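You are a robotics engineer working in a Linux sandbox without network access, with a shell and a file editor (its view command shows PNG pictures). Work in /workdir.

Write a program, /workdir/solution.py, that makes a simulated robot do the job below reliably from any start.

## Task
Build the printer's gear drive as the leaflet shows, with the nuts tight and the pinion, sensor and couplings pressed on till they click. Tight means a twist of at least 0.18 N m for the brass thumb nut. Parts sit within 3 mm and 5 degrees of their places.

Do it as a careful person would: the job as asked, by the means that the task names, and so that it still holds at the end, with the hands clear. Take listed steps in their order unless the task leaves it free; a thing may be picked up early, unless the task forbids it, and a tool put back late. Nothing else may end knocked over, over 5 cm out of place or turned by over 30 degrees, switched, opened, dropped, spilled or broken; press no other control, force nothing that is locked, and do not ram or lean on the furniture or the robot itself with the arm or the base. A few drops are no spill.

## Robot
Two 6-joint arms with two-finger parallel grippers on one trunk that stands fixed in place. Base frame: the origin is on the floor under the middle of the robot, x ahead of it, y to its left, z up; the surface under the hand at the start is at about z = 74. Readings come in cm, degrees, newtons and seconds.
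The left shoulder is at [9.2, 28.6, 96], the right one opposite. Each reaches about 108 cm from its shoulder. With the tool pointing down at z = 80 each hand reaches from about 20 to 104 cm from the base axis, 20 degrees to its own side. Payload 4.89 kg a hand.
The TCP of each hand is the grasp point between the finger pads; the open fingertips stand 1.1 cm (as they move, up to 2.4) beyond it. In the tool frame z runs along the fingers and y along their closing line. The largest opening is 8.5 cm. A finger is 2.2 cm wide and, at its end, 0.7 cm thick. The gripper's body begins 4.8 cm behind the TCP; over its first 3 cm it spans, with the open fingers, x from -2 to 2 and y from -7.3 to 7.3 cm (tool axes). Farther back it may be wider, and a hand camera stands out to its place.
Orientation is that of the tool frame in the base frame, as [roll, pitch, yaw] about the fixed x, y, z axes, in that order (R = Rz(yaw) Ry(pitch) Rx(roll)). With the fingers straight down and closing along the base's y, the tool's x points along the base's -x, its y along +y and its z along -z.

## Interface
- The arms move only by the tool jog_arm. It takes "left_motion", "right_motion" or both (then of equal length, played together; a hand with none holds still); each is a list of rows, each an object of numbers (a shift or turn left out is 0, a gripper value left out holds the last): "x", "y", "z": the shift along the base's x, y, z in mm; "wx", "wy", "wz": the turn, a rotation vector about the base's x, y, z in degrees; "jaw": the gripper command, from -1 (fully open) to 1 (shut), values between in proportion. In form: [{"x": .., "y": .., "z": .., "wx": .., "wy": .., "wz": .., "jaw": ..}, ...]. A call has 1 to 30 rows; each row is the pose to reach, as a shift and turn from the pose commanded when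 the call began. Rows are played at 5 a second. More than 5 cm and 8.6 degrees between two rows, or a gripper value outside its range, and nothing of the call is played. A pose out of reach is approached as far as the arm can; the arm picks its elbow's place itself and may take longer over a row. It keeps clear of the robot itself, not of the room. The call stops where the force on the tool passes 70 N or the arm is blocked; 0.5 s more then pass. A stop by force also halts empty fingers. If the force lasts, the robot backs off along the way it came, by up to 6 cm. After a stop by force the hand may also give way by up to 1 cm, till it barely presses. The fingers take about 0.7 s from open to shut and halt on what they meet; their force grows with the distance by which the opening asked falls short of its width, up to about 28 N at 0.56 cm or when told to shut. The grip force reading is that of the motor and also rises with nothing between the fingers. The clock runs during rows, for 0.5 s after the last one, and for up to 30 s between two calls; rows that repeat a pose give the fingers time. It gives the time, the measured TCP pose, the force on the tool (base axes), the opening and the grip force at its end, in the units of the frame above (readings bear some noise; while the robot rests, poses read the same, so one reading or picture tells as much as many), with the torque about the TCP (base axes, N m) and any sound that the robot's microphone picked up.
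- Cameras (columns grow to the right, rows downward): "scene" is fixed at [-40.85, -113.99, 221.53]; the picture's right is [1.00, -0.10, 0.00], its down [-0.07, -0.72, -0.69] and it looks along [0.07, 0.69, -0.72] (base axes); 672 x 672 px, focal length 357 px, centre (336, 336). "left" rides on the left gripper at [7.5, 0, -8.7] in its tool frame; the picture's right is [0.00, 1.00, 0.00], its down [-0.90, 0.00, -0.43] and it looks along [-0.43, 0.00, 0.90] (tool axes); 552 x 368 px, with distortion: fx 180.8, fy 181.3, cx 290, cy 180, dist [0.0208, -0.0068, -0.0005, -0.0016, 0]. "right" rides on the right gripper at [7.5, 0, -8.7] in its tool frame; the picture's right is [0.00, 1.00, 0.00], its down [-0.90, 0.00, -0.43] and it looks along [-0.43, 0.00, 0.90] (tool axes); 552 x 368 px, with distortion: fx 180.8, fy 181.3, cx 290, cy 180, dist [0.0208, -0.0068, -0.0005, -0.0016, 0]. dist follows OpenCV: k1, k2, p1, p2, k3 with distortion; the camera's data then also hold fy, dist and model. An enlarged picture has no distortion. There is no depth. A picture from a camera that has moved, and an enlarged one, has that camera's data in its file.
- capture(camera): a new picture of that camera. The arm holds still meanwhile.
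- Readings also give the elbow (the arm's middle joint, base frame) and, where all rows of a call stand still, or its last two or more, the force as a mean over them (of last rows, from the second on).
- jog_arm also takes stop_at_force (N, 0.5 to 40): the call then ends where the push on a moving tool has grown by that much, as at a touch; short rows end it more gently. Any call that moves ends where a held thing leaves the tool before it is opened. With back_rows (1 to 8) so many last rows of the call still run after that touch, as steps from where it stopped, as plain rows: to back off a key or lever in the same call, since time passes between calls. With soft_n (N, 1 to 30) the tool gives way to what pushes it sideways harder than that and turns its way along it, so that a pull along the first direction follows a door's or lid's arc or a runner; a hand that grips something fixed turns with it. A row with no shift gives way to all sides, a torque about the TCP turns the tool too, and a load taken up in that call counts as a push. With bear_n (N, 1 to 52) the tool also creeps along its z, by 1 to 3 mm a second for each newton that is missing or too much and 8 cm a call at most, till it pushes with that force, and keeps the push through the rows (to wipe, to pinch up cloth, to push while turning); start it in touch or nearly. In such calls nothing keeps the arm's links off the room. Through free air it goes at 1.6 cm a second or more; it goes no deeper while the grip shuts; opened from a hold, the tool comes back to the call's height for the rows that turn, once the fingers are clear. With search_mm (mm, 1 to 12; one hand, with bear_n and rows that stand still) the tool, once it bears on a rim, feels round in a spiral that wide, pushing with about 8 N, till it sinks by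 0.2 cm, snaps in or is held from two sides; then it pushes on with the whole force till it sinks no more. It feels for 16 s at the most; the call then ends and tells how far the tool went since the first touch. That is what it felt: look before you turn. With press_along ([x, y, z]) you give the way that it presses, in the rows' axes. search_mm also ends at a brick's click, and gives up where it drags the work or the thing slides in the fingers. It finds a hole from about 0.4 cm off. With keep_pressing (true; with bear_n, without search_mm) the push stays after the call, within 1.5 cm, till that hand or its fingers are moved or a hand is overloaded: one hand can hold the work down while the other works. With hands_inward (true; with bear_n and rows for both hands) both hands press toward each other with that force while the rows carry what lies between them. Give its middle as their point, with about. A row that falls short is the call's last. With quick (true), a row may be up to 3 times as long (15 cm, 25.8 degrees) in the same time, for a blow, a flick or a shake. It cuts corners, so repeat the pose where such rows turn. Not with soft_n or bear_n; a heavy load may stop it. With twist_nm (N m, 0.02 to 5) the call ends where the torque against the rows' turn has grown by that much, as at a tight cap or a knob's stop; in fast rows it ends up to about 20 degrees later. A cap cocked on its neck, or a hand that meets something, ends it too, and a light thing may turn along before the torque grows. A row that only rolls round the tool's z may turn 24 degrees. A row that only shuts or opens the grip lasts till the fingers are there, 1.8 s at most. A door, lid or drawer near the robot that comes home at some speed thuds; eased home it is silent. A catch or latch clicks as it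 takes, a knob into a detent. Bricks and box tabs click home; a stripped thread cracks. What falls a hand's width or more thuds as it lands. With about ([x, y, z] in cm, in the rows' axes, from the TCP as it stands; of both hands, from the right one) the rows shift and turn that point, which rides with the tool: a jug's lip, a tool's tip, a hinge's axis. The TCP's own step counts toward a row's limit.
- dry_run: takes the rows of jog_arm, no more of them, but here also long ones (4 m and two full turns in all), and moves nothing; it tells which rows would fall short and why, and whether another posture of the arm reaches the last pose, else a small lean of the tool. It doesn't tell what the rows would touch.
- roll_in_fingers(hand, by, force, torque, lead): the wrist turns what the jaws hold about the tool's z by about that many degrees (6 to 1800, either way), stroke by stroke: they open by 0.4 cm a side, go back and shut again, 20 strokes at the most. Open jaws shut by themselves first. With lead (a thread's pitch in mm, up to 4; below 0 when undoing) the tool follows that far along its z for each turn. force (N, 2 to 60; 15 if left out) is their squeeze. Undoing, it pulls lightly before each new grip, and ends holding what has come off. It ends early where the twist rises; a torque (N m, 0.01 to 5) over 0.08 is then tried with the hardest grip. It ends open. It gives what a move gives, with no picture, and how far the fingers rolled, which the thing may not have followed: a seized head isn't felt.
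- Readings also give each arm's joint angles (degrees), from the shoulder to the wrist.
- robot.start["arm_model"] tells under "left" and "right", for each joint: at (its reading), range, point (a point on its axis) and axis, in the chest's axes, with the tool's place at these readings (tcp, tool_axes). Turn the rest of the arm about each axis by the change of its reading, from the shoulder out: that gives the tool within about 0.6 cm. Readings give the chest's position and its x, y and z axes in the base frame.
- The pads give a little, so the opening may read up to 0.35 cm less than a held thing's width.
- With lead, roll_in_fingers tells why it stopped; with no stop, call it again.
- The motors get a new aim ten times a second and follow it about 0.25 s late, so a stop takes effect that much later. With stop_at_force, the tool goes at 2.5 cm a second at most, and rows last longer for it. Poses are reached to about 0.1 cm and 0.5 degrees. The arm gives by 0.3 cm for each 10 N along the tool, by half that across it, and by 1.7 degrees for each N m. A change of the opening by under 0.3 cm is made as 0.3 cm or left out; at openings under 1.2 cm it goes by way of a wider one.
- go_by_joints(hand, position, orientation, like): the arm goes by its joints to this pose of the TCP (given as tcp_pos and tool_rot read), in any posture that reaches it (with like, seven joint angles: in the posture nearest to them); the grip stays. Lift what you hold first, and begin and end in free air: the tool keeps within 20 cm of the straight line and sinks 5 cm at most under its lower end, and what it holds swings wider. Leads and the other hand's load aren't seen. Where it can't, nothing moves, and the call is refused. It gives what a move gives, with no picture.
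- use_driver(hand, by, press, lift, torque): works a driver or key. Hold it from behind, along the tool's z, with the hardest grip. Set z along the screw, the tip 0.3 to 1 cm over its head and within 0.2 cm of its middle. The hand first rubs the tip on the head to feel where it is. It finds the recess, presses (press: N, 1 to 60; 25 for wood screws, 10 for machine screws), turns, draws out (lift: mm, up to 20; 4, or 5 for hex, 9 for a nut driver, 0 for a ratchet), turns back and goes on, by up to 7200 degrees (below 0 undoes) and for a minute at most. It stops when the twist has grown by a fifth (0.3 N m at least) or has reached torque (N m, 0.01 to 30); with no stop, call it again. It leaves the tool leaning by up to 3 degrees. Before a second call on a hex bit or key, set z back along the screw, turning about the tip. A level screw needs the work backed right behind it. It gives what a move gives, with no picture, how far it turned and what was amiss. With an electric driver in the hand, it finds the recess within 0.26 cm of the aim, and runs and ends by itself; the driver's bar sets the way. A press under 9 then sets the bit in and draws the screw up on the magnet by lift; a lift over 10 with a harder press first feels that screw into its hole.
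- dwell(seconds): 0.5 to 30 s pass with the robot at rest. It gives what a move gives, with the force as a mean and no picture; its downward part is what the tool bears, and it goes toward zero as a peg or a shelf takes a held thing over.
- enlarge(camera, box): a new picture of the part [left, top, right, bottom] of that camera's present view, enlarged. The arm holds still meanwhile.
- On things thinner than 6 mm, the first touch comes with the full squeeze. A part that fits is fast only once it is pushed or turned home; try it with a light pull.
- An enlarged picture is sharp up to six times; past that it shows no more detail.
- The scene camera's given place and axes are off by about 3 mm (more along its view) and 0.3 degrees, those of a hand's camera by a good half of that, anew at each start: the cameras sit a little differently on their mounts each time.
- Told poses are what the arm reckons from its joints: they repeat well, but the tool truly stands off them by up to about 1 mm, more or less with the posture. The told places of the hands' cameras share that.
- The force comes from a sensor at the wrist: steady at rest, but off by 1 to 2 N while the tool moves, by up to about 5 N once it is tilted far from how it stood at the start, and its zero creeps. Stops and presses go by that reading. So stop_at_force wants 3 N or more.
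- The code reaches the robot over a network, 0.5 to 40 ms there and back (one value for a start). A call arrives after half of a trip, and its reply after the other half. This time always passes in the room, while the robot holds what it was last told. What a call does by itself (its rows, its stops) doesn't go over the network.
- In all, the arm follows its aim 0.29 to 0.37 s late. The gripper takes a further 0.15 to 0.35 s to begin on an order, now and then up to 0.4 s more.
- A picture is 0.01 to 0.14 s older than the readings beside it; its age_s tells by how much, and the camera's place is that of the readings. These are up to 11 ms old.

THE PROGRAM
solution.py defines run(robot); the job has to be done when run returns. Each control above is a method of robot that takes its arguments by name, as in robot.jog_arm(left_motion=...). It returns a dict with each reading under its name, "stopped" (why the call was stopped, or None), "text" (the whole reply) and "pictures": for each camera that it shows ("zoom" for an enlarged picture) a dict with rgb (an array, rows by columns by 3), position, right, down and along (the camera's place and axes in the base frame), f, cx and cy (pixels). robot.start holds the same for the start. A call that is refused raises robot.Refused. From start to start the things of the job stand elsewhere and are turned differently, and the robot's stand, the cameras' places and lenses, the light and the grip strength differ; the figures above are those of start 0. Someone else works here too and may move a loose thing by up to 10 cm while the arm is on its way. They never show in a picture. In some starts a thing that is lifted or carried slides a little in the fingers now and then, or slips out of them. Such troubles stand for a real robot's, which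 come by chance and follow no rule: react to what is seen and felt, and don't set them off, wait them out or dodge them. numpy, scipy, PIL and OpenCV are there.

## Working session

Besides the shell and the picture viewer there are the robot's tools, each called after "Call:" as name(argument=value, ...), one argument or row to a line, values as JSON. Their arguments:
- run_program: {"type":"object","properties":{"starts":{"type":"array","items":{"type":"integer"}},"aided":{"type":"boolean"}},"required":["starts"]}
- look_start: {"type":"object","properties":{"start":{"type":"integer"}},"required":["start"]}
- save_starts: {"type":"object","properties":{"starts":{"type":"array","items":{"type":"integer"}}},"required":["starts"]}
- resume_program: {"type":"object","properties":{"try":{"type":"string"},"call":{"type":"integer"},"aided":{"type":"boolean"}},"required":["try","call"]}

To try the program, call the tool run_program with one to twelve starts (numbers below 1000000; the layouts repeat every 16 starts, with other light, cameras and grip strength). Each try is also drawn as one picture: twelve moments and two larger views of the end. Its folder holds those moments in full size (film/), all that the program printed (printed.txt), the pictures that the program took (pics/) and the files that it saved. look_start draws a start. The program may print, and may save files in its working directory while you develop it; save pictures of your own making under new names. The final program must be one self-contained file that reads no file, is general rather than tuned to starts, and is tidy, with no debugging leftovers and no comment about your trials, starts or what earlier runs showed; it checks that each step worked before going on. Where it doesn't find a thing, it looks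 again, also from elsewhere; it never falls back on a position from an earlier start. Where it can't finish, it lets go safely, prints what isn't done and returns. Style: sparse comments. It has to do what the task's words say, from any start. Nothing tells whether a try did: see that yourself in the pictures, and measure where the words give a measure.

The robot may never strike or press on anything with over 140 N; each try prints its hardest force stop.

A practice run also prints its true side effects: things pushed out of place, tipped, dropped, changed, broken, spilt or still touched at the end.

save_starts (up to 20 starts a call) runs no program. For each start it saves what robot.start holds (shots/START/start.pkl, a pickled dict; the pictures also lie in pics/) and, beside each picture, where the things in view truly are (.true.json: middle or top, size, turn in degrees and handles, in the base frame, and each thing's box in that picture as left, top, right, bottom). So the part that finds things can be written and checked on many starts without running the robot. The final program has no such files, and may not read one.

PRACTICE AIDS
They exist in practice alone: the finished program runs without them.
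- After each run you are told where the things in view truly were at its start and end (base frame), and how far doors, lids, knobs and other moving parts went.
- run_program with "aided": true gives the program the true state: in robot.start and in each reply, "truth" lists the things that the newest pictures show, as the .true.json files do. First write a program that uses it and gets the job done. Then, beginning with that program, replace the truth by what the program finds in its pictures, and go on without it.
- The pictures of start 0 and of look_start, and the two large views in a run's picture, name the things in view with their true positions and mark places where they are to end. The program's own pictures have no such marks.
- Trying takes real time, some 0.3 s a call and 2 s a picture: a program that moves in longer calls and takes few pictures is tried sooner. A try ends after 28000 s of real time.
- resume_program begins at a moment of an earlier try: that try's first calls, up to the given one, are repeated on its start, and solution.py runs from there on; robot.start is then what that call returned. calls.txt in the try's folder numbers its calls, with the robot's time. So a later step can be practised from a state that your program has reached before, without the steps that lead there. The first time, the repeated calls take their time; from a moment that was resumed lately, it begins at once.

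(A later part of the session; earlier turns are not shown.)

```bash
cd /workdir && cat src/a_geo.py src/b_parts.py
```

```text
"""Builds the printer's gear drive. Lengths are in cm, poses are 4x4 matrices in the base frame."""
import functools
import itertools
import re
from collections import namedtuple

import cv2
import numpy as np
from scipy.ndimage import binary_fill_holes
from scipy.spatial.transform import Rotation

X, Y, Z = np.eye(3)


def unit(v):
    return v / (np.linalg.norm(v, axis=-1, keepdims=True) + 1e-12)


def dot(a, b):
    return (a * b).sum(-1)


def turn(axis, degrees):
    return cv2.Rodrigues(np.radians(degrees) * np.asarray(axis, float))[0]


def rotvec(R):
    return Rotation.from_matrix(R).as_rotvec(degrees=True)


def angle(a, b):
    return np.degrees(np.arccos(np.clip(dot(unit(a), unit(b)), -1, 1)))


def turned(A, B):
    return np.degrees(np.arccos(np.clip(((A[..., :3, :3] * B[..., :3, :3]).sum((-1, -2)) - 1) / 2, -1, 1)))


def swing(a, b):
    """The least turn that takes direction a to direction b."""
    axis = np.cross(a, b)
    if np.linalg.norm(axis) < 1e-6:
        axis = np.cross(a, X if abs(a[0]) < 0.9 else Y)
    return turn(unit(axis), angle(a, b))


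def pose(R=np.eye(3), p=(0, 0, 0)):
    T = np.eye(4)
    T[:3, :3], T[:3, 3] = R, p
    return T


def inv(T):
    return pose(T[:3, :3].T, -T[:3, :3].T @ T[:3, 3])


def apply(T, points):
    return np.asarray(points, float) @ T[:3, :3].T + T[:3, 3]


def shifted(T, by):
    return pose(T[:3, :3], T[:3, 3] + by)


def backed(T, by):
    return T @ pose(p=-Z * by)


def nudged(T, step, pivot):
    """T turned about the pivot by step[:3] (radians) and shifted by step[3:]."""
    R = cv2.Rodrigues(np.array(step[:3], float))[0]
    return pose(R, pivot - R @ pivot + step[3:]) @ T


def spaced(a, b, gap):
    n = max(1, int(np.ceil(abs(b - a) / gap)))
    return a + (b - a) * (np.arange(n) + 0.5) / n


def circle(n):
    a = (np.arange(n) + 0.5) * 2 * np.pi / n
    return np.c_[np.cos(a), np.sin(a), np.zeros(n)]


class Rod:
    """An upright cylinder, with or without teeth."""

    def __init__(self, r, z0, z1, x=0.0, y=0.0, teeth=False, sharp=True):
        self.r, self.z0, self.z1, self.teeth, self.sharp = r, z0, z1, teeth, sharp
        self.middle = np.array([x, y, (z0 + z1) / 2])
        self.half = np.array([r, r, (z1 - z0) / 2])

    def distance(self, points):
        d = points - self.middle
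        a, b = np.hypot(d[:, 0], d[:, 1]) - self.r, np.abs(d[:, 2]) - self.half[2]
        return np.hypot(np.maximum(a, 0), np.maximum(b, 0)) + np.minimum(np.maximum(a, b), 0)

    def hides(self, points, eye, grow):
        p, d = points - self.middle, eye - points + 1e-9
        r, h = self.r + grow - 0.1 * self.teeth, self.half[2] + grow
        a, b = (d[:, :2] ** 2).sum(1), (p[:, :2] * d[:, :2]).sum(1)
        disc = b * b - a * ((p[:, :2] ** 2).sum(1) - r * r)
        root = np.sqrt(np.maximum(disc, 0))
        t0, t1 = (-h - p[:, 2]) / d[:, 2], (h - p[:, 2]) / d[:, 2]
        near = np.maximum(np.maximum((-b - root) / a, np.minimum(t0, t1)), 0)
        return (disc > 0) & (near < np.minimum(np.minimum((root - b) / a, np.maximum(t0, t1)), 1))

    def corners(self, gap=0.3):
        rim = circle(max(12, int(6.3 * self.r / gap))) * self.r + self.middle
        return np.r_[rim - Z * self.half[2], rim + Z * self.half[2]]

    def surface(self, gap):
        rings = [(self.r, z) for z in np.linspace(-1, 1, int(2 * self.half[2] / gap) + 2)]
        rings += [(r, z) for r in np.arange(self.r - gap, 0, -gap) for z in (-1, 1)]
        return np.concatenate([circle(int(6.3 * r / gap) + 3) * r + self.middle + Z * z * self.half[2] for r, z in rings])

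    def edges(self, eye, gap):
        if not self.sharp:
            return np.zeros((0, 7))
        out = [ring_edges(self.middle + Z * self.half[2] * side, self.r - 0.09 * self.teeth, gap, self.teeth) for side in (-1, 1)]
        away = (eye - self.middle) * [1, 1, 0]
        reach = np.linalg.norm(away)
        if reach > 1.5 * self.r:
            for side in (-1, 1):
                p = self.middle + turn(Z, side * np.degrees(np.arccos(self.r / reach))) @ away * self.r / reach
                steep = reach / np.linalg.norm(eye - self.middle)
                out.append(line_edges(p - Z * self.half[2], p + Z * self.half[2], gap / steep, self.teeth))
        return np.concatenate(out)


class Block:
    def __init__(self, x0, x1, y0, y1, z0, z1):
        self.middle = np.array([x0 + x1, y0 + y1, z0 + z1]) / 2
        self.half = np.abs([x1 - x0, y1 - y0, z1 - z0]) / 2

    def distance(self, points):
        d = np.abs(points - self.middle) - self.half
        return np.sqrt((np.maximum(d, 0) ** 2).sum(1)) + np.minimum(d.max(1), 0)

    def hides(self, points, eye, grow):
        p, d = points - self.middle, eye - points + 1e-9
        t0, t1 = (-self.half - grow - p) / d, (self.half + grow - p) / d
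        return np.maximum(np.minimum(t0, t1).max(1), 0) < np.minimum(np.maximum(t0, t1).min(1), 1)

    def corners(self):
        return np.array(list(itertools.product((-1, 1), repeat=3))) * self.half + self.middle

    def surface(self, gap):
        axes = [np.linspace(-1, 1, int(2 * h / gap) + 2) for h in self.half]
        grid = np.stack(np.meshgrid(*axes), -1).reshape(-1, 3)
        return grid[np.abs(grid).max(1) == 1] * self.half + self.middle

    def edges(self, eye, gap):
        c = self.corners()
        return np.concatenate([line_edges(c[i], c[i | bit], gap) for i in range(8) for bit in (1, 2, 4) if not i & bit])


def ring_edges(middle, r, gap, toothed=False):
    """Edge samples are rows of point, direction and whether the edge is toothed."""
    c = circle(max(12, int(6.3 * r / gap)))
    return np.c_[c * r + middle, -c[:, 1], c[:, 0], c[:, 2], np.full(len(c), float(toothed))]


def line_edges(a, b, gap, toothed=False):
    a, b = np.array(a, float), np.array(b, float)
    t = spaced(0, 1, gap / np.linalg.norm(b - a))[:, None]
    return np.c_[a + t * (b - a), np.tile(unit(b - a), (len(t), 1)), np.full(len(t), float(toothed))]


class Shape:
    """Solids, with the marks (bores, holes, slots) that show on them."""

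    def __init__(self, solids, marks=(), gap=0.15):
        self.solids, self.marks, self.gap = solids, list(marks), gap
        self.corners = np.concatenate([s.corners() for s in solids] or [edges[:, :3] for edges in marks])
        self.middle = (self.corners.min(0) + self.corners.max(0)) / 2
        self.radius = np.linalg.norm(self.corners - self.middle, axis=1).max()
        self.height = self.corners[:, 2].max()


class Body:
    def __init__(self, shape, T):
        self.shape, self.T = shape, T

    @property
    def middle(self):
        return apply(self.T, self.shape.middle)

    @property
    def axis(self):
        return self.T[:3, 2]

    def corners(self):
        return apply(self.T, self.shape.corners)

    def distance(self, points):
        local = apply(inv(self.T), points)
        return np.min([s.distance(local) for s in self.shape.solids], axis=0)

    def hides(self, points, eye, grow):
        back = inv(self.T)
        local, eye = apply(back, points), apply(back, eye)
        return sum((s.hides(local, eye, grow) for s in self.shape.solids), np.zeros(len(points))) > 0

    def edges(self, eye, covers=()):
        local_eye = apply(inv(self.T), eye)
        e = np.concatenate([s.edges(local_eye, self.shape.gap) for s in self.shape.solids] + self.shape.marks)
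        points = apply(self.T, e[:, :3])
        seen = ~self.hides(points, eye, -0.012)
        for other in covers:
            seen &= ~other.hides(points, eye, 0.06)
        return points[seen], e[seen, 3:6] @ self.T[:3, :3].T, e[seen, 6] > 0


# The frame: x to its back, y to its left, z up from the plate. Pins are (x, y, height).
TABLE = 74.0
PLATE = TABLE + 3.0
PINS = {
    "pinion": (-3.79, 0.0, 1.39), "idler": (-3.34, 2.56, 2.57), "main": (-1.33, -2.07, 2.57),
    "drum": (3.8, -4.08, 4.07), "step": (0.27, -7.04, 2.57), "bridge": (-2.68, -4.97, 2.57),
    "reduction": (0.62, 4.0, 2.57), "clutch": (-4.03, 7.79, 2.57), "fuser": (2.71, 7.51, 4.07),
    "relay": (-0.74, 6.91, 2.57), "left stud": (0.0, 10.6, 4.47), "back stud": (4.4, -10.22, 4.47),
    "front stud": (-4.4, -10.22, 4.47),
}
STUDS = ("left stud", "back stud", "front stud")
SHAFTS = ("fuser", "drum")
TAB = (5.05, 1.39, 0.43)
PLACES = {**PINS, "tab": TAB, "studs": (0.0, 0.0, 4.47)}
LOWER, UPPER, GEAR_TOP = (0.0, 0.85), (0.95, 1.75), 2.7
SLEEVE_TOP, COVER_TOP = 2.8, 3.1
SEAT_HEIGHTS = {"cover": SLEEVE_TOP, "nut": COVER_TOP, "coupling": 3.15}
PRESSED = ("sensor", "pinion", "coupling")
GEARS = ("idler", "main", "drum", "step", "bridge", "reduction", "clutch", "fuser", "relay")
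STEPS = ([("sensor", "tab"), ("pinion", "pinion")] + [(name, name) for name in GEARS] + [("sleeve", stud) for stud in STUDS]
         + [("cover", "studs")] + [("nut", stud) for stud in STUDS] + [("coupling", shaft) for shaft in SHAFTS])
SPINS = np.array([pose(turn(Z, degrees)) for degrees in range(0, 360, 15)])


def bore(z, r=0.31, x=0.0, y=0.0):
    return ring_edges(np.array([x, y, z]), r, 0.07)


def outline(half_x, half_y, z):
    c = [(-half_x, -half_y, z), (half_x, -half_y, z), (half_x, half_y, z), (-half_x, half_y, z)]
    return [line_edges(c[i - 1], c[i], 0.12) for i in range(4)]


class Kind(Shape):
    """A kind of part: its colour, the range of its brightness against the wood's, and how many the drive has."""

    def __init__(self, name, colour, solids, marks, gap=0.15, count=1, shade=(-9, 9), reversible=False):
        super().__init__(solids, marks, gap)
        self.name, self.colour, self.count, self.shade, self.reversible = name, colour, count, shade, reversible
        self.least_score = 0.45 if colour in ("grey", "yellow") else 0.3
        self.round = isinstance(solids[0], Rod)
        self.coloured = Shape(solids[1:] if name == "cover" else solids)
        self.skin = np.concatenate([s.surface(0.5) for s in solids])
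        self.spins = SPINS[::1 if self.round else 24 if name == "cover" else 12]
        self.flip = pose(turn(X, 180), Z * self.height)
        self.ends = np.array([np.eye(4), self.flip][:1 + reversible])
        self.attitudes = self.families()
        self.centre = np.average([s.middle for s in solids], axis=0, weights=[s.half.prod() for s in solids])
        self.lowest = min(self.lift(family[0]) for family in self.attitudes)

    def families(self):
        """The ways it may lie, each with its turns about the vertical."""
        if self.name == "cover":
            return [[turn(Z, yaw) for yaw in range(0, 360, 6)]]
        if not self.round:
            faces = [turn(X, 90)] + [turn(Y, tilt) for tilt in (0, 70, 90, 110, 180)]
            return [[turn(Z, yaw) @ face for yaw in range(0, 360, 15)] for face in faces]
        tilts = range(0, 91 if self.reversible else 181, 15)
        return [[turn(axis, tilt) for axis in circle(max(1, round(24 * np.sin(np.radians(tilt)))))] for tilt in tilts]

    def lift(self, R):
        return ((self.centre - self.corners) @ R[2]).max()

    def odds(self, R):
        """How likely it is to rest this way."""
        if R[2, 2] > 0.993:
            return 1.0
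        return np.exp((self.lowest - self.lift(R)) / 2.5) * (0.92 if R[2, 2] > -0.5 else 0.8)


def gear(name, colour, lower=None, upper=None, foot=None, **more):
    solids = [Rod(lower, *LOWER, teeth=True) if lower else Rod(foot or 0.6, 0, UPPER[0])]
    if upper:
        solids.append(Rod(upper, *UPPER, teeth=True))
    solids.append(Rod(0.6, UPPER[1] if upper else LOWER[1], GEAR_TOP))
    return Kind(name, colour, solids, [bore(0), bore(GEAR_TOP)], reversible=not (lower or foot), **more)


KINDS = {kind.name: kind for kind in (
    gear("main", "grey", 2.5, 1.09, shade=(-0.25, 9)), gear("idler", "grey", 1.91, shade=(-1.2, 0)),
    gear("bridge", "grey", None, 2.32, shade=(-9, -0.4)), gear("step", "red", 2.11, 1.42), gear("drum", "blue", 2.7),
    gear("reduction", "yellow", 2.5, 1.27), gear("relay", "green", None, 2.08), gear("fuser", "orange", None, 1.6),
    gear("clutch", "purple", None, 1.52, 1.1),
    Kind("pinion", "yellow", [Rod(0.89, 0, 0.82, teeth=True), Rod(0.6, 0.82, 2.2)], [bore(0), bore(2.2)], 0.12),
    Kind("sensor", "teal", [Block(-0.6, 0.6, -1.3, 1.3, 0, 1.42), Block(-0.6, 0.6, -1.3, -0.41, 1.42, 2.2),
                            Block(-0.6, 0.6, 0.41, 1.3, 1.42, 2.2)], outline(0.25, 0.7, 0)),
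    Kind("sleeve", "grey", [Rod(0.705, 0, SLEEVE_TOP)], [bore(0, 0.325), bore(SLEEVE_TOP, 0.325)], 0.12, 3, (-0.8, 9), True),
    Kind("nut", "yellow", [Rod(0.7, 0, 0.48), Rod(1.32, 0.48, 1.5)], [bore(0, 0.33), bore(1.5, 0.33)], 0.12, 3),
    Kind("coupling", "grey", [Rod(0.9, 0, 1.4), Rod(0.6, 1.4, 1.7, sharp=False)], [bore(0)], 0.12, 2, (-9, -0.35)),
    Kind("cover", "green", [Block(-6, 6, -11.8, 11.8, 0, 0.3), Block(-1.41, -0.81, -2.6, 2.6, 0.3, 2.3)],
         [bore(0.3, 0.36, *PINS[name][:2]) for name in STUDS + SHAFTS], 0.3),
)}
FRAME = Shape([Block(-7.16, 7.16, -12.43, 12.43, -0.3, 0), Block(TAB[0] - 0.22, TAB[0] + 0.22, TAB[1] - 0.7, TAB[1] + 0.7, 0, TAB[2])]
              + [Rod(0.295, 0, h - 0.176, x, y) for x, y, h in PINS.values()],
              [bore(h, 0.176, x, y) for x, y, h in PINS.values()], 0.3)
FEET = Shape([Rod(0.9, TABLE - PLATE, -0.3, x, y) for x in (-6, 6) for y in (-11.3, 11.3)])
BOARD = Block(-12.5, 12.5, -13.5, 13.5, -0.6, 0)
BOARDS = (Shape([BOARD] + [Rod(0.25, 0, 1.2, x, y) for x in (-8.4, 0, 8.4) for y in (-8.83, 0, 8.83)], gap=0.3),
          Shape([BOARD] + [Rod(0.25, 0, 1.2, -4.25, y) for y in (1.6, 6.1, 10.6)]
                + [Block(0.1, 11.8, y - 0.38, y + 0.38, 0, 0.8) for y in (-7.05, 7.05)], gap=0.3))
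LEAFLET = Shape([Block(-0.3, 12, -21.3, 21.3, -4, 28.5)])
LEAFLET_LEAN = 20
```

```bash
cd /workdir && cat src/c_see.py
```

```text
# Colours are log(red / green) and log(blue / green), less those of the wooden top; a third figure is log brightness.
WOOD, BOARD_TONE, PLATE_TONE = (0.18, -0.3, 4.8), (-0.25, 0.34, -0.13), (-0.15, 0.23, 0.15)
COLOURS = [("grey", -0.15, 0.25), ("yellow", -0.02, -0.46), ("yellow", 0.1, -0.8), ("wood", 0, 0), ("wood", 0.05, -0.1),
           ("board", -0.25, 0.34), ("board", -0.3, 0.4), ("blue", -0.52, 0.63), ("purple", 0.08, 0.72), ("red", 0.55, 0.16),
           ("green", -0.57, -0.27), ("orange", 0.37, -0.22), ("orange", 0.45, -0.65), ("teal", -0.89, 0.23)]


def disc(radius):
    return cv2.getStructuringElement(cv2.MORPH_ELLIPSE, (2 * int(radius + 0.5) + 1,) * 2)


class View:
    """An enlarged picture with its camera's pose (axes: right, down, along)."""

    def __init__(self, picture, T, covers=()):
        self.rgb, self.T, self.covers = picture["rgb"], T, list(covers)
        self.f, self.centre = picture["f"], np.array([picture["cx"], picture["cy"]]) - 0.5
        self.size = np.array(self.rgb.shape[1::-1])
        self.blurs, self.changed = {}, False

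    @property
    def eye(self):
        return self.T[:3, 3]

    def project(self, points):
        d = (points - self.eye) @ self.T[:3, :3]
        return d[..., :2] / np.maximum(d[..., 2:], 0.1) * self.f + self.centre

    def scale(self, point):
        return self.f / max((point - self.eye) @ self.T[:3, 2], 1.0)

    def inside(self, pixels, border=2):
        return ((pixels > border) & (pixels < self.size - 1 - border)).all(-1)

    def ground(self, pixels, z):
        d = (np.asarray(pixels, float) - self.centre) / self.f
        rays = np.concatenate([d, np.ones_like(d[..., :1])], -1) @ self.T[:3, :3].T
        return self.eye + rays * (z - self.eye[2]) / np.minimum(rays[..., 2:], -0.02)

    def sample(self, pixels, blur):
        level = max(0, int(round(2 * np.log2(max(blur, 0.1) / 0.8))))
        if level not in self.blurs:
            self.blurs[level] = cv2.GaussianBlur(self.rgb * np.float32(256), (0, 0), 0.8 * 2 ** (level / 2)).astype(np.uint16)
        return cv2.remap(self.blurs[level], pixels.astype(np.float32), None, cv2.INTER_LINEAR, borderMode=cv2.BORDER_REPLICATE) / 256

    def paint(self, bodies, grow=0.0):
        mask = np.zeros(self.size[::-1], np.uint8)
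        for body in bodies:
            rim = int(2 * grow * min(self.scale(body.middle), 60))
            for solid in body.shape.solids:
                pixels = self.project(apply(body.T, solid.corners()))
                hull = cv2.convexHull(np.clip(pixels, -2e4, 2e4).round().astype(np.int32))
                cv2.fillConvexPoly(mask, hull, 1)
                if rim:
                    cv2.polylines(mask, [hull], True, 1, rim)
        return mask > 0

    def classify(self, surfaces=()):
        """Names each pixel's colour, with the picture balanced on the surfaces that should show, wood by default."""
        logs = np.log(cv2.GaussianBlur(self.rgb.astype(np.float32), (0, 0), 1.0) + 4)
        tone = logs @ np.array([[1, 0, 0.33], [-1, -1, 0.34], [0, 1, 0.33]], np.float32)
        off = tone.copy()
        for body, expected in surfaces:
            mask = self.paint([body])
            off[mask] = tone[mask] - expected
        off, shift = off[::6, ::6].reshape(-1, 3), np.array(WOOD)
        for reach in (0.2, 0.14, 0.1, 0.07, 0.05):
            near = np.linalg.norm(off[:, :2] - shift[:2], axis=1) < reach
            if near.sum() > 30:
                shift = np.median(off[near], axis=0)
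        u, v, self.light = np.moveaxis(tone - shift.astype(np.float32), 2, 0)
        self.labels = np.argmin([np.hypot(u - a, v - b) for _, a, b in COLOURS], axis=0).astype(np.uint8)
        glare = self.rgb[..., :2].min(2) > 232
        self.labels[glare] = self.rgb[..., 2][glare] < 195

    def compare(self, earlier, shift):
        """Marks what has changed since an earlier view from this place; shift takes the frame back to where it stood then."""
        grid = np.stack(np.meshgrid(*map(np.arange, self.size)), -1)
        pixels = earlier.project(apply(shift, self.ground(grid, PLATE + 1.4)))
        now, then = (np.log(picture + 10).astype(np.float32) for picture in (self.sample(grid, 1.1), earlier.sample(pixels, 1.1)))
        now -= np.median(now - then, axis=(0, 1))
        change = np.maximum(now - cv2.dilate(then, disc(1.5)), cv2.erode(then, disc(1.5)) - now).max(2)
        change = cv2.GaussianBlur(np.clip(change, 0, 0.12) * earlier.inside(pixels), (0, 0), 2) > 0.035
        self.changed = binary_fill_holes(cv2.morphologyEx(change.astype(np.uint8), cv2.MORPH_CLOSE, disc(6)))

    def mask(self, colour):
        return np.array([name == colour for name, _, _ in COLOURS])[self.labels]


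def match_edges(body, view, spread, covers=()):
    """For each shown edge point: its place, the direction across it, the way to the picture's edge, and how much that tells."""
    points, along, toothed = body.edges(view.eye, list(covers) + view.covers)
    pixels = view.project(points)
    keep = view.inside(pixels, 4)
    points, along, toothed, pixels = points[keep], along[keep], toothed[keep], pixels[keep]
    across = unit(np.cross(along, points - view.eye))
    per_cm = (view.project(points + 0.01 * across) - pixels) * 100
    tangent = unit(view.project(points + 0.01 * along) - pixels)
    per_cm -= tangent * (per_cm * tangent).sum(1, keepdims=True)
    way, strength = np.zeros(len(points)), np.zeros(len(points))
    scale = view.scale(body.middle)
    for group, least in ((~toothed, 0.8 / scale), (toothed, max(0.8 / scale, 0.07))):
        if not group.any():
            continue
        blur = max(spread / 3, least)
        wide = max(spread, 1.5 * blur)
        steps = np.arange(-12, 13) * wide / 5
        line = pixels[group, None] + steps[:, None] * per_cm[group, None]
        colours = view.sample(line, blur * scale)
        slope = np.linalg.norm(colours[:, 2:] - colours[:, :-2], axis=2) / (0.4 * wide) * max(blur, 1.3 / scale)
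        steps = steps[1:-1]
        contrast = slope / (colours[:, 1:-1].mean(2) + 15)
        worth = contrast / (contrast + 0.1) * np.exp(-0.5 * (steps / wide) ** 2)
        worth[:, 1:-1] *= (slope[:, 1:-1] >= slope[:, 2:]) & (slope[:, 1:-1] >= slope[:, :-2])
        best = worth[:, 1:-1].argmax(1) + 1
        rows = np.arange(len(best))
        a, b, c = slope[rows, best - 1], slope[rows, best], slope[rows, best + 1]
        way[group] = steps[best] + np.clip(0.5 * (a - c) / np.minimum(a - 2 * b + c, -1e-6), -0.5, 0.5) * wide / 5
        strength[group] = (worth[rows, best] > 0) / (1 + (0.04 / (contrast[rows, best] + 1e-6)) ** 2)
        if group is not toothed:
            cross = np.stack([unit(per_cm[group]), -unit(per_cm[group]), tangent[group], -tangent[group]], 1)
            round_it = view.sample((pixels[group] + way[group, None] * per_cm[group])[:, None] + cross, blur * scale)
            over, beside = ((round_it[:, ::2] - round_it[:, 1::2]) ** 2).sum(2).T
            strength[group] *= over / (over + 4 * beside + 1e-6)
    slack = np.where(toothed, max(spread, 0.1), max(spread, 1.2 / scale))
    return points, across, way, strength, slack, np.where(toothed, 0.4, 1.0)


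COARSE = (0.4, 0.3, 0.2, 0.14, 0.1, 0.07, 0.05, 0.035, 0.025)
FINE = COARSE[3:]


def edge_rows(body, view, spread, covers):
    points, across, way, strength, slack, _ = match_edges(body, view, spread, covers)
    weight = np.sqrt(strength / (1 + (2 * way / slack) ** 2)) / slack / 4
    return points, across * weight[:, None], way * weight


def fit(body, views, leeway, spreads=COARSE, covers=(), axes=np.eye(3)):
    """The body moved onto the pictures' edges. Leeway: expected error about (degrees) and along (cm) the axes."""
    stiff = np.kron(np.eye(2), axes.T) / np.r_[np.radians(leeway[:3]), leeway[3:]][:, None]
    body, moved = Body(body.shape, body.T), np.zeros(6)
    for spread in spreads:
        rows, gaps = [stiff], [-stiff @ moved]
        for view in views:
            points, across, way = edge_rows(body, view, spread, covers)
            rows.append(np.c_[np.cross(points - body.middle, across), across])
            gaps.append(way)
        step = np.linalg.lstsq(np.concatenate(rows), np.concatenate(gaps), rcond=None)[0]
        body.T = nudged(body.T, step, body.middle)
        moved += step
    return body


def edge_score(body, views, covers=(), spread=0.04):
    """The share of the body's edges that the pictures show."""
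    way, strength, slack, weight = np.concatenate([match_edges(body, view, spread, covers)[2:] for view in views], axis=1)
    return (weight * strength * np.exp(-0.5 * (way / slack) ** 2)).sum() / max(weight.sum(), 30)


def calibrate(frame, views):
    """The frame's place at its known height and the camera's error on its mount that together suit all the views."""
    frame, error, moved = Body(frame.shape, frame.T), np.eye(4), np.zeros(12)
    stiff = 1 / np.r_[np.radians([0.05, 0.05, 10]), 2, 2, 0.005, np.radians([0.15] * 3), [0.25] * 3]
    for spread in COARSE + COARSE[-1:]:
        rows, gaps = [np.diag(stiff)], [-stiff * moved]
        for view in views:
            points, across, way = edge_rows(frame, view, spread, ())
            R = view.T[:3, :3]
            rows.append(np.c_[np.cross(points - frame.middle, across), across, -np.cross(points - view.eye, across) @ R, -across @ R])
            gaps.append(way)
        step = np.linalg.lstsq(np.concatenate(rows), np.concatenate(gaps), rcond=None)[0]
        frame.T = nudged(frame.T, step[:6], frame.T[:3, 3])
        change = nudged(np.eye(4), step[6:], np.zeros(3))
        error, moved = error @ change, moved + step
        for view in views:
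            view.T = view.T @ change
    return frame, error
```

```bash
cd /workdir && cat src/d_hand.py src/f_plan.py
```

```text
DOWN = np.diag([-1.0, 1.0, -1.0])
MOUNT = pose(turn(Y, -25.45) @ turn(Z, 90), (7.5, 0, -8.7))


def tip_reach(width):
    """How far the fingertips stand beyond the TCP: they swing out on their links as they shut."""
    return 1.1 + 0.935 * (np.sqrt(5.715 ** 2 - (width / 2 - 0.49) ** 2) - 4.3)


def finger_blocks(width):
    tip, w = tip_reach(width), width / 2
    return [block for s in (-1, 1) for block in (Block(-1.1, 1.1, s * w, s * (w + 0.7), tip - 3.8, tip),
                                                 Block(-0.8, 0.8, s * (w + 0.7), s * (w + 1.35), tip - 3.8, tip - 0.6))]


def link_blocks(width):
    tip, w = tip_reach(width), width / 2
    return [block for s in (-1, 1) for block in (Block(-1.4, 1.4, s * w, s * (w + 3.0), tip - 5.6, tip - 3.8),
                                                 Block(-1.9, 1.9, s * min(w, 1.5), s * (6.2 + 0.26 * w), -7.8, tip - 5.6))]


PALM = [Block(-2, 2, -4.3, 4.3, -8.5, -4.8), Rod(3.9, -19, -8.3), Block(-5.8, -3.7, -1.8, 1.8, -11.4, -7.4),
        Block(3.7, 9.6, -2.2, 2.2, -11.8, -7.6)]


class Hand:
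    def __init__(self, robot, side):
        self.robot, self.side = robot, side
        self.sign = 1 if side == "left" else -1
        model = robot.start["arm_model"][side]
        used = [i for i, axis in enumerate(model["axis"]) if any(axis)]
        points, axes = np.array(model["point"])[used], unit(np.array(model["axis"])[used])
        self.shoulder = points[0] + robot.start["chest position"]
        self.upper, self.fore = (np.linalg.norm(np.cross(points[i + 1] - points[i], axes[1])) for i in (1, 2))
        self.aside = (points[4] - points[0]) @ axes[1]
        self.neck = abs((points[5] - points[4]) @ axes[4])
        self.length = abs((model["tcp"] - points[4]) @ axes[5])
        self.mount, self.offset, self.clicked = MOUNT, np.zeros(3), False
        self.note(robot.start)

    def note(self, reply):
        def get(name):
            return np.array(reply[f"{self.side}_{name}"])

        self.T = pose(Rotation.from_euler("xyz", get("tool_rot"), degrees=True).as_matrix(), get("tcp_pos") + self.offset)
        self.width = float(get("width"))
        self.clicked |= bool(re.search("heard:.*(snap|click)", reply["text"]))
        return reply

    def posture(self, T):
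        """For tool poses: the elbow's bend, the wrist's side lean and roll, and the middles of the wrist's housings."""
        x, z = T[..., :3, 0], T[..., :3, 2]
        wrist = T[..., :3, 3] - self.length * z - self.shoulder
        heading = np.arctan2(wrist[..., 1], wrist[..., 0]) - np.arcsin(self.aside / np.hypot(wrist[..., 0], wrist[..., 1]))
        across = np.stack([-np.sin(heading), np.cos(heading), 0 * heading], -1)
        neck = unit(np.cross(z, across))
        knuckle = wrist - self.neck * neck
        span = dot(knuckle, knuckle) - self.aside ** 2
        bend = np.arccos(np.clip((span - self.upper ** 2 - self.fore ** 2) / (2 * self.upper * self.fore), -1, 1))
        roll = np.arctan2(-dot(x, np.cross(z, neck)), -dot(x, neck))
        housings = np.stack([wrist, knuckle, knuckle - self.aside * across], -2) + self.shoulder
        return np.degrees(bend), 90 - angle(z, across), np.degrees(roll), housings

    def strain(self, T, slack=0):
        """0 for an easy pose, more toward the arm's limits, infinite past them."""
        bend, lean, roll, _ = self.posture(T)
        fine = (bend > 22 - slack) & (bend < 140) & (abs(lean) < 58 + slack) & (abs(roll) < 165 + slack) & (self.sign * T[..., 1, 3] > -26)
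        return np.where(fine, np.maximum(0, 40 - bend) / 18 + (roll / 180) ** 2, np.inf)

    def within_reach(self, T):
        while self.posture(T)[0] < 16:
            T = shifted(T, 0.3 * unit((self.shoulder - T[:3, 3]) * [1, 1, 0]))
        return T

    def between(self, start, end, step):
        """Poses along the straight way, with the wrist rolling within its range."""
        way, sweep = end[:3, 3] - start[:3, 3], rotvec(swing(start[:3, 2], end[:3, 2]))
        first, last = self.posture(np.array([start, end]))[2]

        def at(share):
            T = pose(turn(sweep, share) @ start[:3, :3], start[:3, 3] + share * way)
            return T @ pose(turn(Z, first + share * (last - first) - self.posture(T)[2]))

        n = max(1, int(np.ceil(np.linalg.norm(way) / step)))
        while True:
            poses = [at(share) for share in np.linspace(0, 1, n + 1)]
            most = turned(np.array(poses[1:]), np.array(poses[:-1])).max()
            if most < 8:
                return poses[1:]
            n = int(np.ceil(n * most / 7.8))

    def jog(self, poses, width=None, **options):
        jaw = {} if width is None else {"jaw": float(np.clip(1 - width / 4.27, -1, 1))}
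        rows = []
        for T in poses:
            change = np.r_[10 * (T[:3, 3] - self.T[:3, 3]), rotvec(T[:3, :3] @ self.T[:3, :3].T)]
            rows.append(dict(zip(("x", "y", "z", "wx", "wy", "wz"), change.round(3).tolist()), **jaw))
        return self.note(self.robot.jog_arm(**{self.side + "_motion": rows}, **options))

    def move(self, *stops, width=None, step=4.0, **options):
        """Goes straight from pose to pose; false if something stopped it."""
        poses = [T for start, end in zip((self.T,) + stops, stops) for T in self.between(start, end, step) + [end]]
        while poses:
            n = sum(1 for _ in itertools.takewhile(lambda T: turned(T, self.T) < 165, poses[:30]))
            if self.jog(poses[:n], width, **options)["stopped"] or not self.at(poses[n - 1]):
                return False
            poses = poses[n:]
        return True

    def at(self, T):
        return np.linalg.norm((T - self.T)[:3, 3]) < 0.6 and turned(T, self.T) < 3

    def grip(self, width):
        self.jog([self.T] * 2, width)

    def press(self, forces):
        """Bears down harder and harder, till a click is heard."""
        for force in forces:
            if not self.clicked:
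                self.jog([self.T] * 5, bear_n=force, press_along=[0, 0, -1])

    def look(self, point, span):
        """An enlarged picture that shows about span cm round the point."""
        d = apply(inv(self.T @ self.mount), point)
        lens = self.robot.start["pictures"][self.side]
        size = np.array(lens["rgb"].shape[1::-1])
        depth = max(d[2], 1.0)
        half = np.clip(lens["f"] * span / depth * np.linalg.norm(d) / depth / size[1], 1 / 6, 1) * size / 2
        middle = np.clip(d[:2] / depth * lens["f"] + [lens["cx"], lens["cy"]], half, size - half)
        reply = self.robot.enlarge(camera=self.side, box=np.r_[middle - half, middle + half].round().astype(int).tolist())
        if f"{self.side}_tcp_pos" in reply:
            self.note(reply)
        gripper = Body(Shape(finger_blocks(self.width) + link_blocks(self.width) + PALM[:1]), self.T)
        return View(reply["pictures"]["zoom"], self.T @ self.mount, [gripper])


JAW_GAP = 1.0
STEEPEST = 62


@functools.cache
def grasps(kind):
    """Tool poses in the part's frame whose pads lie well on it, with the widths held and the costs."""
    solids = [Rod(s.r - 0.14, s.z0, s.z1) if kind.round and s.teeth else s for s in kind.coloured.solids if not kind.round or s.sharp]
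    origin = kind.coloured.middle * [1, 1, 0] * (not kind.round)
    skin = np.concatenate([s.surface(0.07) for s in solids]) - origin
    leans = [0, 7, 13, 20, 30, 38, 45, 52, 60] + [75, 90, 105, 120, 135, 150] * (kind.name != "cover")
    leans = {sign * lean for lean in leans + [180 - lean for lean in leans] * kind.reversible for sign in (1, -1)}
    found = []
    for spin, lean in itertools.product([0] if kind.round else [90, 270] if kind.name == "cover" else [0, 90], sorted(leans - {-180})):
        R = turn(Z, spin) @ turn(Y, lean) @ DOWN
        x, y, z, height = np.c_[skin @ R, skin[:, 2]][skin @ R[:, 1] > 0.2].T
        for aside in np.arange(-3.6, 3.7, 0.3):
            under, best = abs(x - aside) < 1.22, {}
            if not under.any():
                continue
            px, py, pz, ph = x[under] - aside, y[under], z[under], height[under]
            for tip in np.arange(pz.min() + 0.4, min(pz.min() + 3.3, pz.max() + 0.3), 0.1 if abs(R[2, 2]) > 0.9 else 0.15):
                half = py[pz < tip + 0.14].max()
                touch = (py > half - 0.008) & (pz < tip - 0.05 - 0.1 * abs(R[2, 0])) & (abs(px) < 0.95)
                held, key = np.ptp(ph[touch]) if touch.any() else 0, round(half, 1)
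                crest = not kind.round or any(abs(s.r - half) < 0.02 for s in solids)
                if crest and held > max(0.25, best.get(key, 0) + 0.03) and best.get(key, 0) < 1.3:
                    best[key] = held
                    cost = 1.5 * max(0, 1.1 - held) + 0.9 * abs(px[touch].mean()) + 0.5 * half
                    found.append((pose(R, origin + R @ [aside, 0, tip - tip_reach(2 * half)]), round(2 * half, 1), cost))
    return [np.array(column) for column in zip(*found, *face_grasps(solids) if kind.round else ())]


def face_grasps(solids):
    """Grips along a round part's axis: on a wheel's faces, or from end to end."""
    for tip in {round(s.r - depth, 1) for s in solids for depth in (0.6, 1.0)}:
        held = sorted((s for s in solids if s.r > tip - 0.3), key=lambda s: s.z0)
        width, depth = held[-1].z1 - held[0].z0, min(held[0].r, held[-1].r) - tip
        if depth > 0.5 and width > 0.7 and max(s.r for s in held) - tip < 3.3:
            for side, aside in itertools.product((90, -90), (-0.6, 0, 0.6)):
                T = pose(turn(X, side) @ DOWN, Z * (held[0].z0 + width / 2)) @ pose(p=(aside, 0, -tip - tip_reach(width)))
                yield T, round(width, 1), 3.5 - depth + abs(aside)


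@functools.cache
def hull(width):
    """Points on the gripper as it shuts on this width, with the room that each needs."""
    fingers = [s.surface(0.37) for s in finger_blocks(width + JAW_GAP)] + [s.corners() for s in finger_blocks(width)[::2]]
    rest = [s.surface(1.2) for s in link_blocks(width + JAW_GAP) + PALM]
    return np.concatenate(fingers + rest), np.repeat([0, 0.5], [sum(map(len, fingers)), sum(map(len, rest))])


def spread_out(poses, points):
    return (points @ poses[:, :3, :3].transpose(0, 2, 1) + poses[:, None, :3, 3]).reshape(-1, 3)


def tilt(poses):
    return angle(poses[..., :3, 2], -Z)


class Obstacles:
    def __init__(self, bodies):
        self.boxes = [(body, body.corners().min(0), body.corners().max(0)) for body in bodies]

    def distance(self, points, reach=2.5):
        gaps = np.full(len(points), reach)
        least, most = points.min(0) - reach, points.max(0) + reach
        for body, low, high in self.boxes:
            if (low < most).all() and (high > least).all():
                near = np.flatnonzero(((points > low - reach) & (points < high + reach)).all(1))
                if len(near):
                    gaps[near] = np.minimum(gaps[near], body.distance(points[near]) - 0.8 * (body.shape is LEAFLET))
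        return gaps

    def gap(self, points, reach=2.5):
        return np.minimum(self.distance(points, reach), points[:, 2] - TABLE)

    def clearance(self, hand, poses, width, load=None):
        """The least room round the gripper, the wrist and a load (points in the tool's frame) at each pose."""
        points, room = hull(round(width, 1))
        gaps = [self.gap(spread_out(poses, points)).reshape(len(poses), -1) - room,
                self.gap(hand.posture(poses)[3].reshape(-1, 3), 10.0).reshape(len(poses), -1) - 6.5]
        if load is not None:
            gaps.append(self.distance(spread_out(poses, load)).reshape(len(poses), -1))
        return np.concatenate(gaps, axis=1).min(1)

    def crowding(self, hand, T, width, load=None, wanted=0.3, way=np.zeros(3)):
        """The cost of the lack of room at a pose and a little way off it."""
        gap = self.clearance(hand, np.array([T, shifted(T, way)][:1 + way.any()]), width, load).min()
        return np.inf if gap < 0.06 else 3 * max(0, wanted - gap)


def cheapest(bounds, extra, tries=300):
    """The index and cost of the least bounds[i] + extra(i), where extra is dear and never negative."""
    best = None, np.inf
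    for i in np.argsort(bounds):
        if not bounds[i] < best[1] - 0.05 or tries < 0:
            break
        more = extra(i)
        if more is not None:
            best, tries = min(best, (i, bounds[i] + more), key=lambda option: option[1]), tries - 1
    return best


Goal = namedtuple("Goal", "name poses costs")
Plan = namedtuple("Plan", "cost hand T rel width goal")


def seat_goal(kind, seat):
    poses = (seat @ kind.spins[:, None] @ kind.ends).reshape(-1, 4, 4)
    return Goal("seat", poses, np.zeros(len(poses)))


def table_goal(name, part, obstacles, penalty=0.0, lift=0.0):
    """Poses on free table in front of the robot, to "stand" a part in or to "lay" it in."""
    kind, lean = part.shape, angle(part.axis, Z)
    spots = np.array(list(itertools.product((58, 62, 66), range(-15, 16, 5), [TABLE + lift])))
    room = obstacles.distance(spots + Z, 10.0) - min(kind.radius, 5)
    costs = np.linalg.norm(spots - part.middle, axis=1) / 80 + abs(spots[:, 1]) / 25 + np.maximum(0, 6 - room) / 2
    chosen = np.argsort(costs)[:4]
    laid = 90 if not kind.round else max(45, lean - 95) if lean > 110 else lean if lean > 40 else 90
    turns = [turn(Y, degrees) for degrees in ([0] if name == "stand" else {laid, 45} if kind.name in GEARS else [laid])]
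    rests = np.concatenate([(SPINS[:, None] @ pose(R, -Z * (kind.corners @ R[2]).min()) @ kind.ends).reshape(-1, 4, 4) for R in turns])
    poses = np.concatenate([pose(p=spot) @ rests for spot in spots[chosen]])
    lying = (1 + poses[:, 0, 2]) / 2 + 2 * (kind.name in GEARS) * (0.7 - poses[:, 2, 2] ** (1 + kind.reversible))
    return Goal(name, poses, penalty + np.repeat(costs[chosen], len(rests)) + lying * (name == "lay"))


def slope_cost(slopes, goal, slack=0):
    steepest, cost = (21, (slopes / 10) ** 2) if goal.name == "seat" else (STEEPEST, slopes / 60)
    return np.where(slopes < steepest + slack, cost, np.inf)


def put_pose(hand, kind, rel, width, goal, obstacles, slack=0, staying=False):
    """The best tool pose, and its cost, for setting a part held at rel down at this goal."""
    poses = goal.poses @ inv(rel)
    costs = goal.costs + slope_cost(tilt(poses), goal, slack) + hand.strain(poses, slack)
    costs = costs + staying * (turned(poses, hand.T) / 30 + np.linalg.norm((poses - hand.T)[:, :2, 3], axis=1) / 3)
    load = None if goal.name == "seat" else apply(rel, 1.1 * kind.skin)
    i, cost = cheapest(costs, lambda i: obstacles.crowding(hand, poses[i], width, load, 0.25, 2.7 * Z), 24)
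    return None if i is None else poses[i], cost


def plan_grasp(hands, active, part, goals, obstacles, staying=False, jitter=0.0):
    """The best way to take a part so that it can be put at one of the goals."""
    kind = part.kind
    holds, widths, costs = grasps(kind)
    poses = ((part.T @ kind.spins)[:, None] @ holds).reshape(-1, 4, 4)
    which = np.tile(np.arange(len(holds)), len(kind.spins))
    poses, which = poses[tilt(poses) < STEEPEST], which[tilt(poses) < STEEPEST]
    half = widths[which] / 2
    tips = np.stack([np.stack([np.full_like(half, x), side * (half + out), tip_reach(2 * half)], -1)
                     for x in (-1.1, 1.1) for side in (-1, 1) for out in (0, JAW_GAP / 2 + 0.7)], 1)
    room = obstacles.gap(spread_out(poses, tips), 0.5).reshape(-1, 8).min(1)
    poses, which, room = poses[room > 0.06], which[room > 0.06], room[room > 0.06]
    tight = 3 * np.maximum(0, 0.3 - room)
    base = costs[which] + tilt(poses) / 60 + tight + jitter * np.random.random(len(poses))
    best = Plan(np.inf, *[None] * 5)
    for goal, hand in itertools.product(goals, hands):
        least = np.min([slope_cost(tilt(T @ holds), goal) for T in goal.poses[:len(kind.ends)]], axis=0) + goal.costs.min()

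        @functools.cache
        def onward(b):
            return put_pose(hand, kind, inv(holds[b]), widths[b], goal, obstacles)[1] - least[b]

        def extra(i):
            if bounds[i] + onward(which[i]) < best.cost:
                return onward(which[i]) + obstacles.crowding(hand, poses[i], widths[which[i]], way=-2.2 * poses[i, :3, 2]) - tight[i]

        bounds = base + least[which] + hand.strain(poses) + (0.5 + staying) * (hand is not active)
        bounds += (hand is active) * turned(poses, hand.T) / (40 if staying else 400)
        bounds[hand.posture(backed(poses, 4.5))[0] < 13] = np.inf
        i, cost = cheapest(np.where(bounds < best.cost, bounds, np.inf), extra, 600)
        if cost < best.cost:
            best = Plan(cost, hand, poses[i], inv(holds[which[i]]), widths[which[i]], goal)
    return best if best.hand else None


def viewpoint(hand, point, distance, obstacles, yaws=range(-120, 121, 15), like=None):
    """A tool pose whose camera looks down on the point, and its cost."""
    out = unit((point - hand.shoulder) * [1, 1, 0])
    poses, costs = [], []
    for lean, yaw, slant in itertools.product((0, 12, 24, 36), yaws, (0, 10, 20, 30)):
        R = turn(np.cross(out, Z), lean) @ turn(Z, yaw) @ DOWN
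        ray = R @ turn(Y, -slant) @ Z
        poses.append(pose(R, point - ray * distance - R @ MOUNT[:3, 3]))
        costs.append(angle(ray, -Z) / 20 + lean / 100)
    poses = np.array(poses)
    costs = costs + hand.strain(poses) + turned(poses, hand.T if like is None else like) / 200
    i, cost = cheapest(costs, lambda i: obstacles.crowding(hand, poses[i], 3.0, wanted=1.8))
    return None if i is None else poses[i], cost


def way_out(hand, part, width, obstacles):
    """The shifts that take a part that was just gripped clear of what is round it and over it."""
    def cost(way):
        steps = np.concatenate([np.linspace(a, b, int(np.linalg.norm(b - a) / 0.3) + 2)[1:] for a, b in zip([0 * Z] + way, way)])
        room = obstacles.clearance(hand, np.array([shifted(hand.T, step) for step in steps]), width, load)
        return np.maximum(0.1 - room, 0).sum() + 0.004 * len(steps)

    load = apply(inv(hand.T) @ part.T, part.kind.skin)
    if cost([4 * Z]) < 0.2:
        return [4 * Z]
    ways = [[4 * way] for way in [Z, -hand.T[:3, 2], part.axis, -part.axis, *unit(Z + circle(8))] if way[2] > 0.3]
    ways += [[slide + 0.15 * Z, slide + 4 * Z] for far in (0.8, 2, 3.5) for slide in far * circle(12)]
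    return min(ways, key=cost)


def route(hand, goal, width, obstacles, load=None):
    """The stops of a low, clear way from the tool's pose to the goal."""
    start, best = hand.T, (-np.inf, None)
    points = np.concatenate([hull(round(width, 1))[0]] + ([] if load is None else [load]))
    far = np.linalg.norm((start - goal)[:2, 3]) > 6
    floors = [TABLE + 4.6 - (points @ T[2, :3]).min() if far else max(start[2, 3], goal[2, 3]) for T in (start, goal)]
    wanted = min(1.2, obstacles.clearance(hand, np.array([start, goal]), width, load).min() - 0.05) if not far else 1.2
    for rise, back in sorted(itertools.product((0, 1, 2, 3.5, 5, 7, 10, 15, 22), (0, 8, 20)), key=sum):
        up, over = (hand.within_reach(shifted(T, Z * max(0, floor + rise - T[2, 3]))) for T, floor in zip((start, goal), floors))
        stops = [up] + [shifted(T, -X * back) for T in (up, over) if back] + [over]
        poses = np.array([T for a, b in zip(stops, stops[1:]) for T in hand.between(a, b, 1.2)])
        bend, lean = hand.posture(poses)[:2]
        gap = obstacles.clearance(hand, poses, width, load).min() - 5 * ((bend.min() < 12) | (abs(lean).max() > 68))
        if gap > best[0]:
            best = gap, stops + [goal]
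        if gap >= wanted:
            break
    stops = best[1]
    return [T for T, before in zip(stops, [start] + stops) if abs(T - before).max() > 0.01] or [goal]
```

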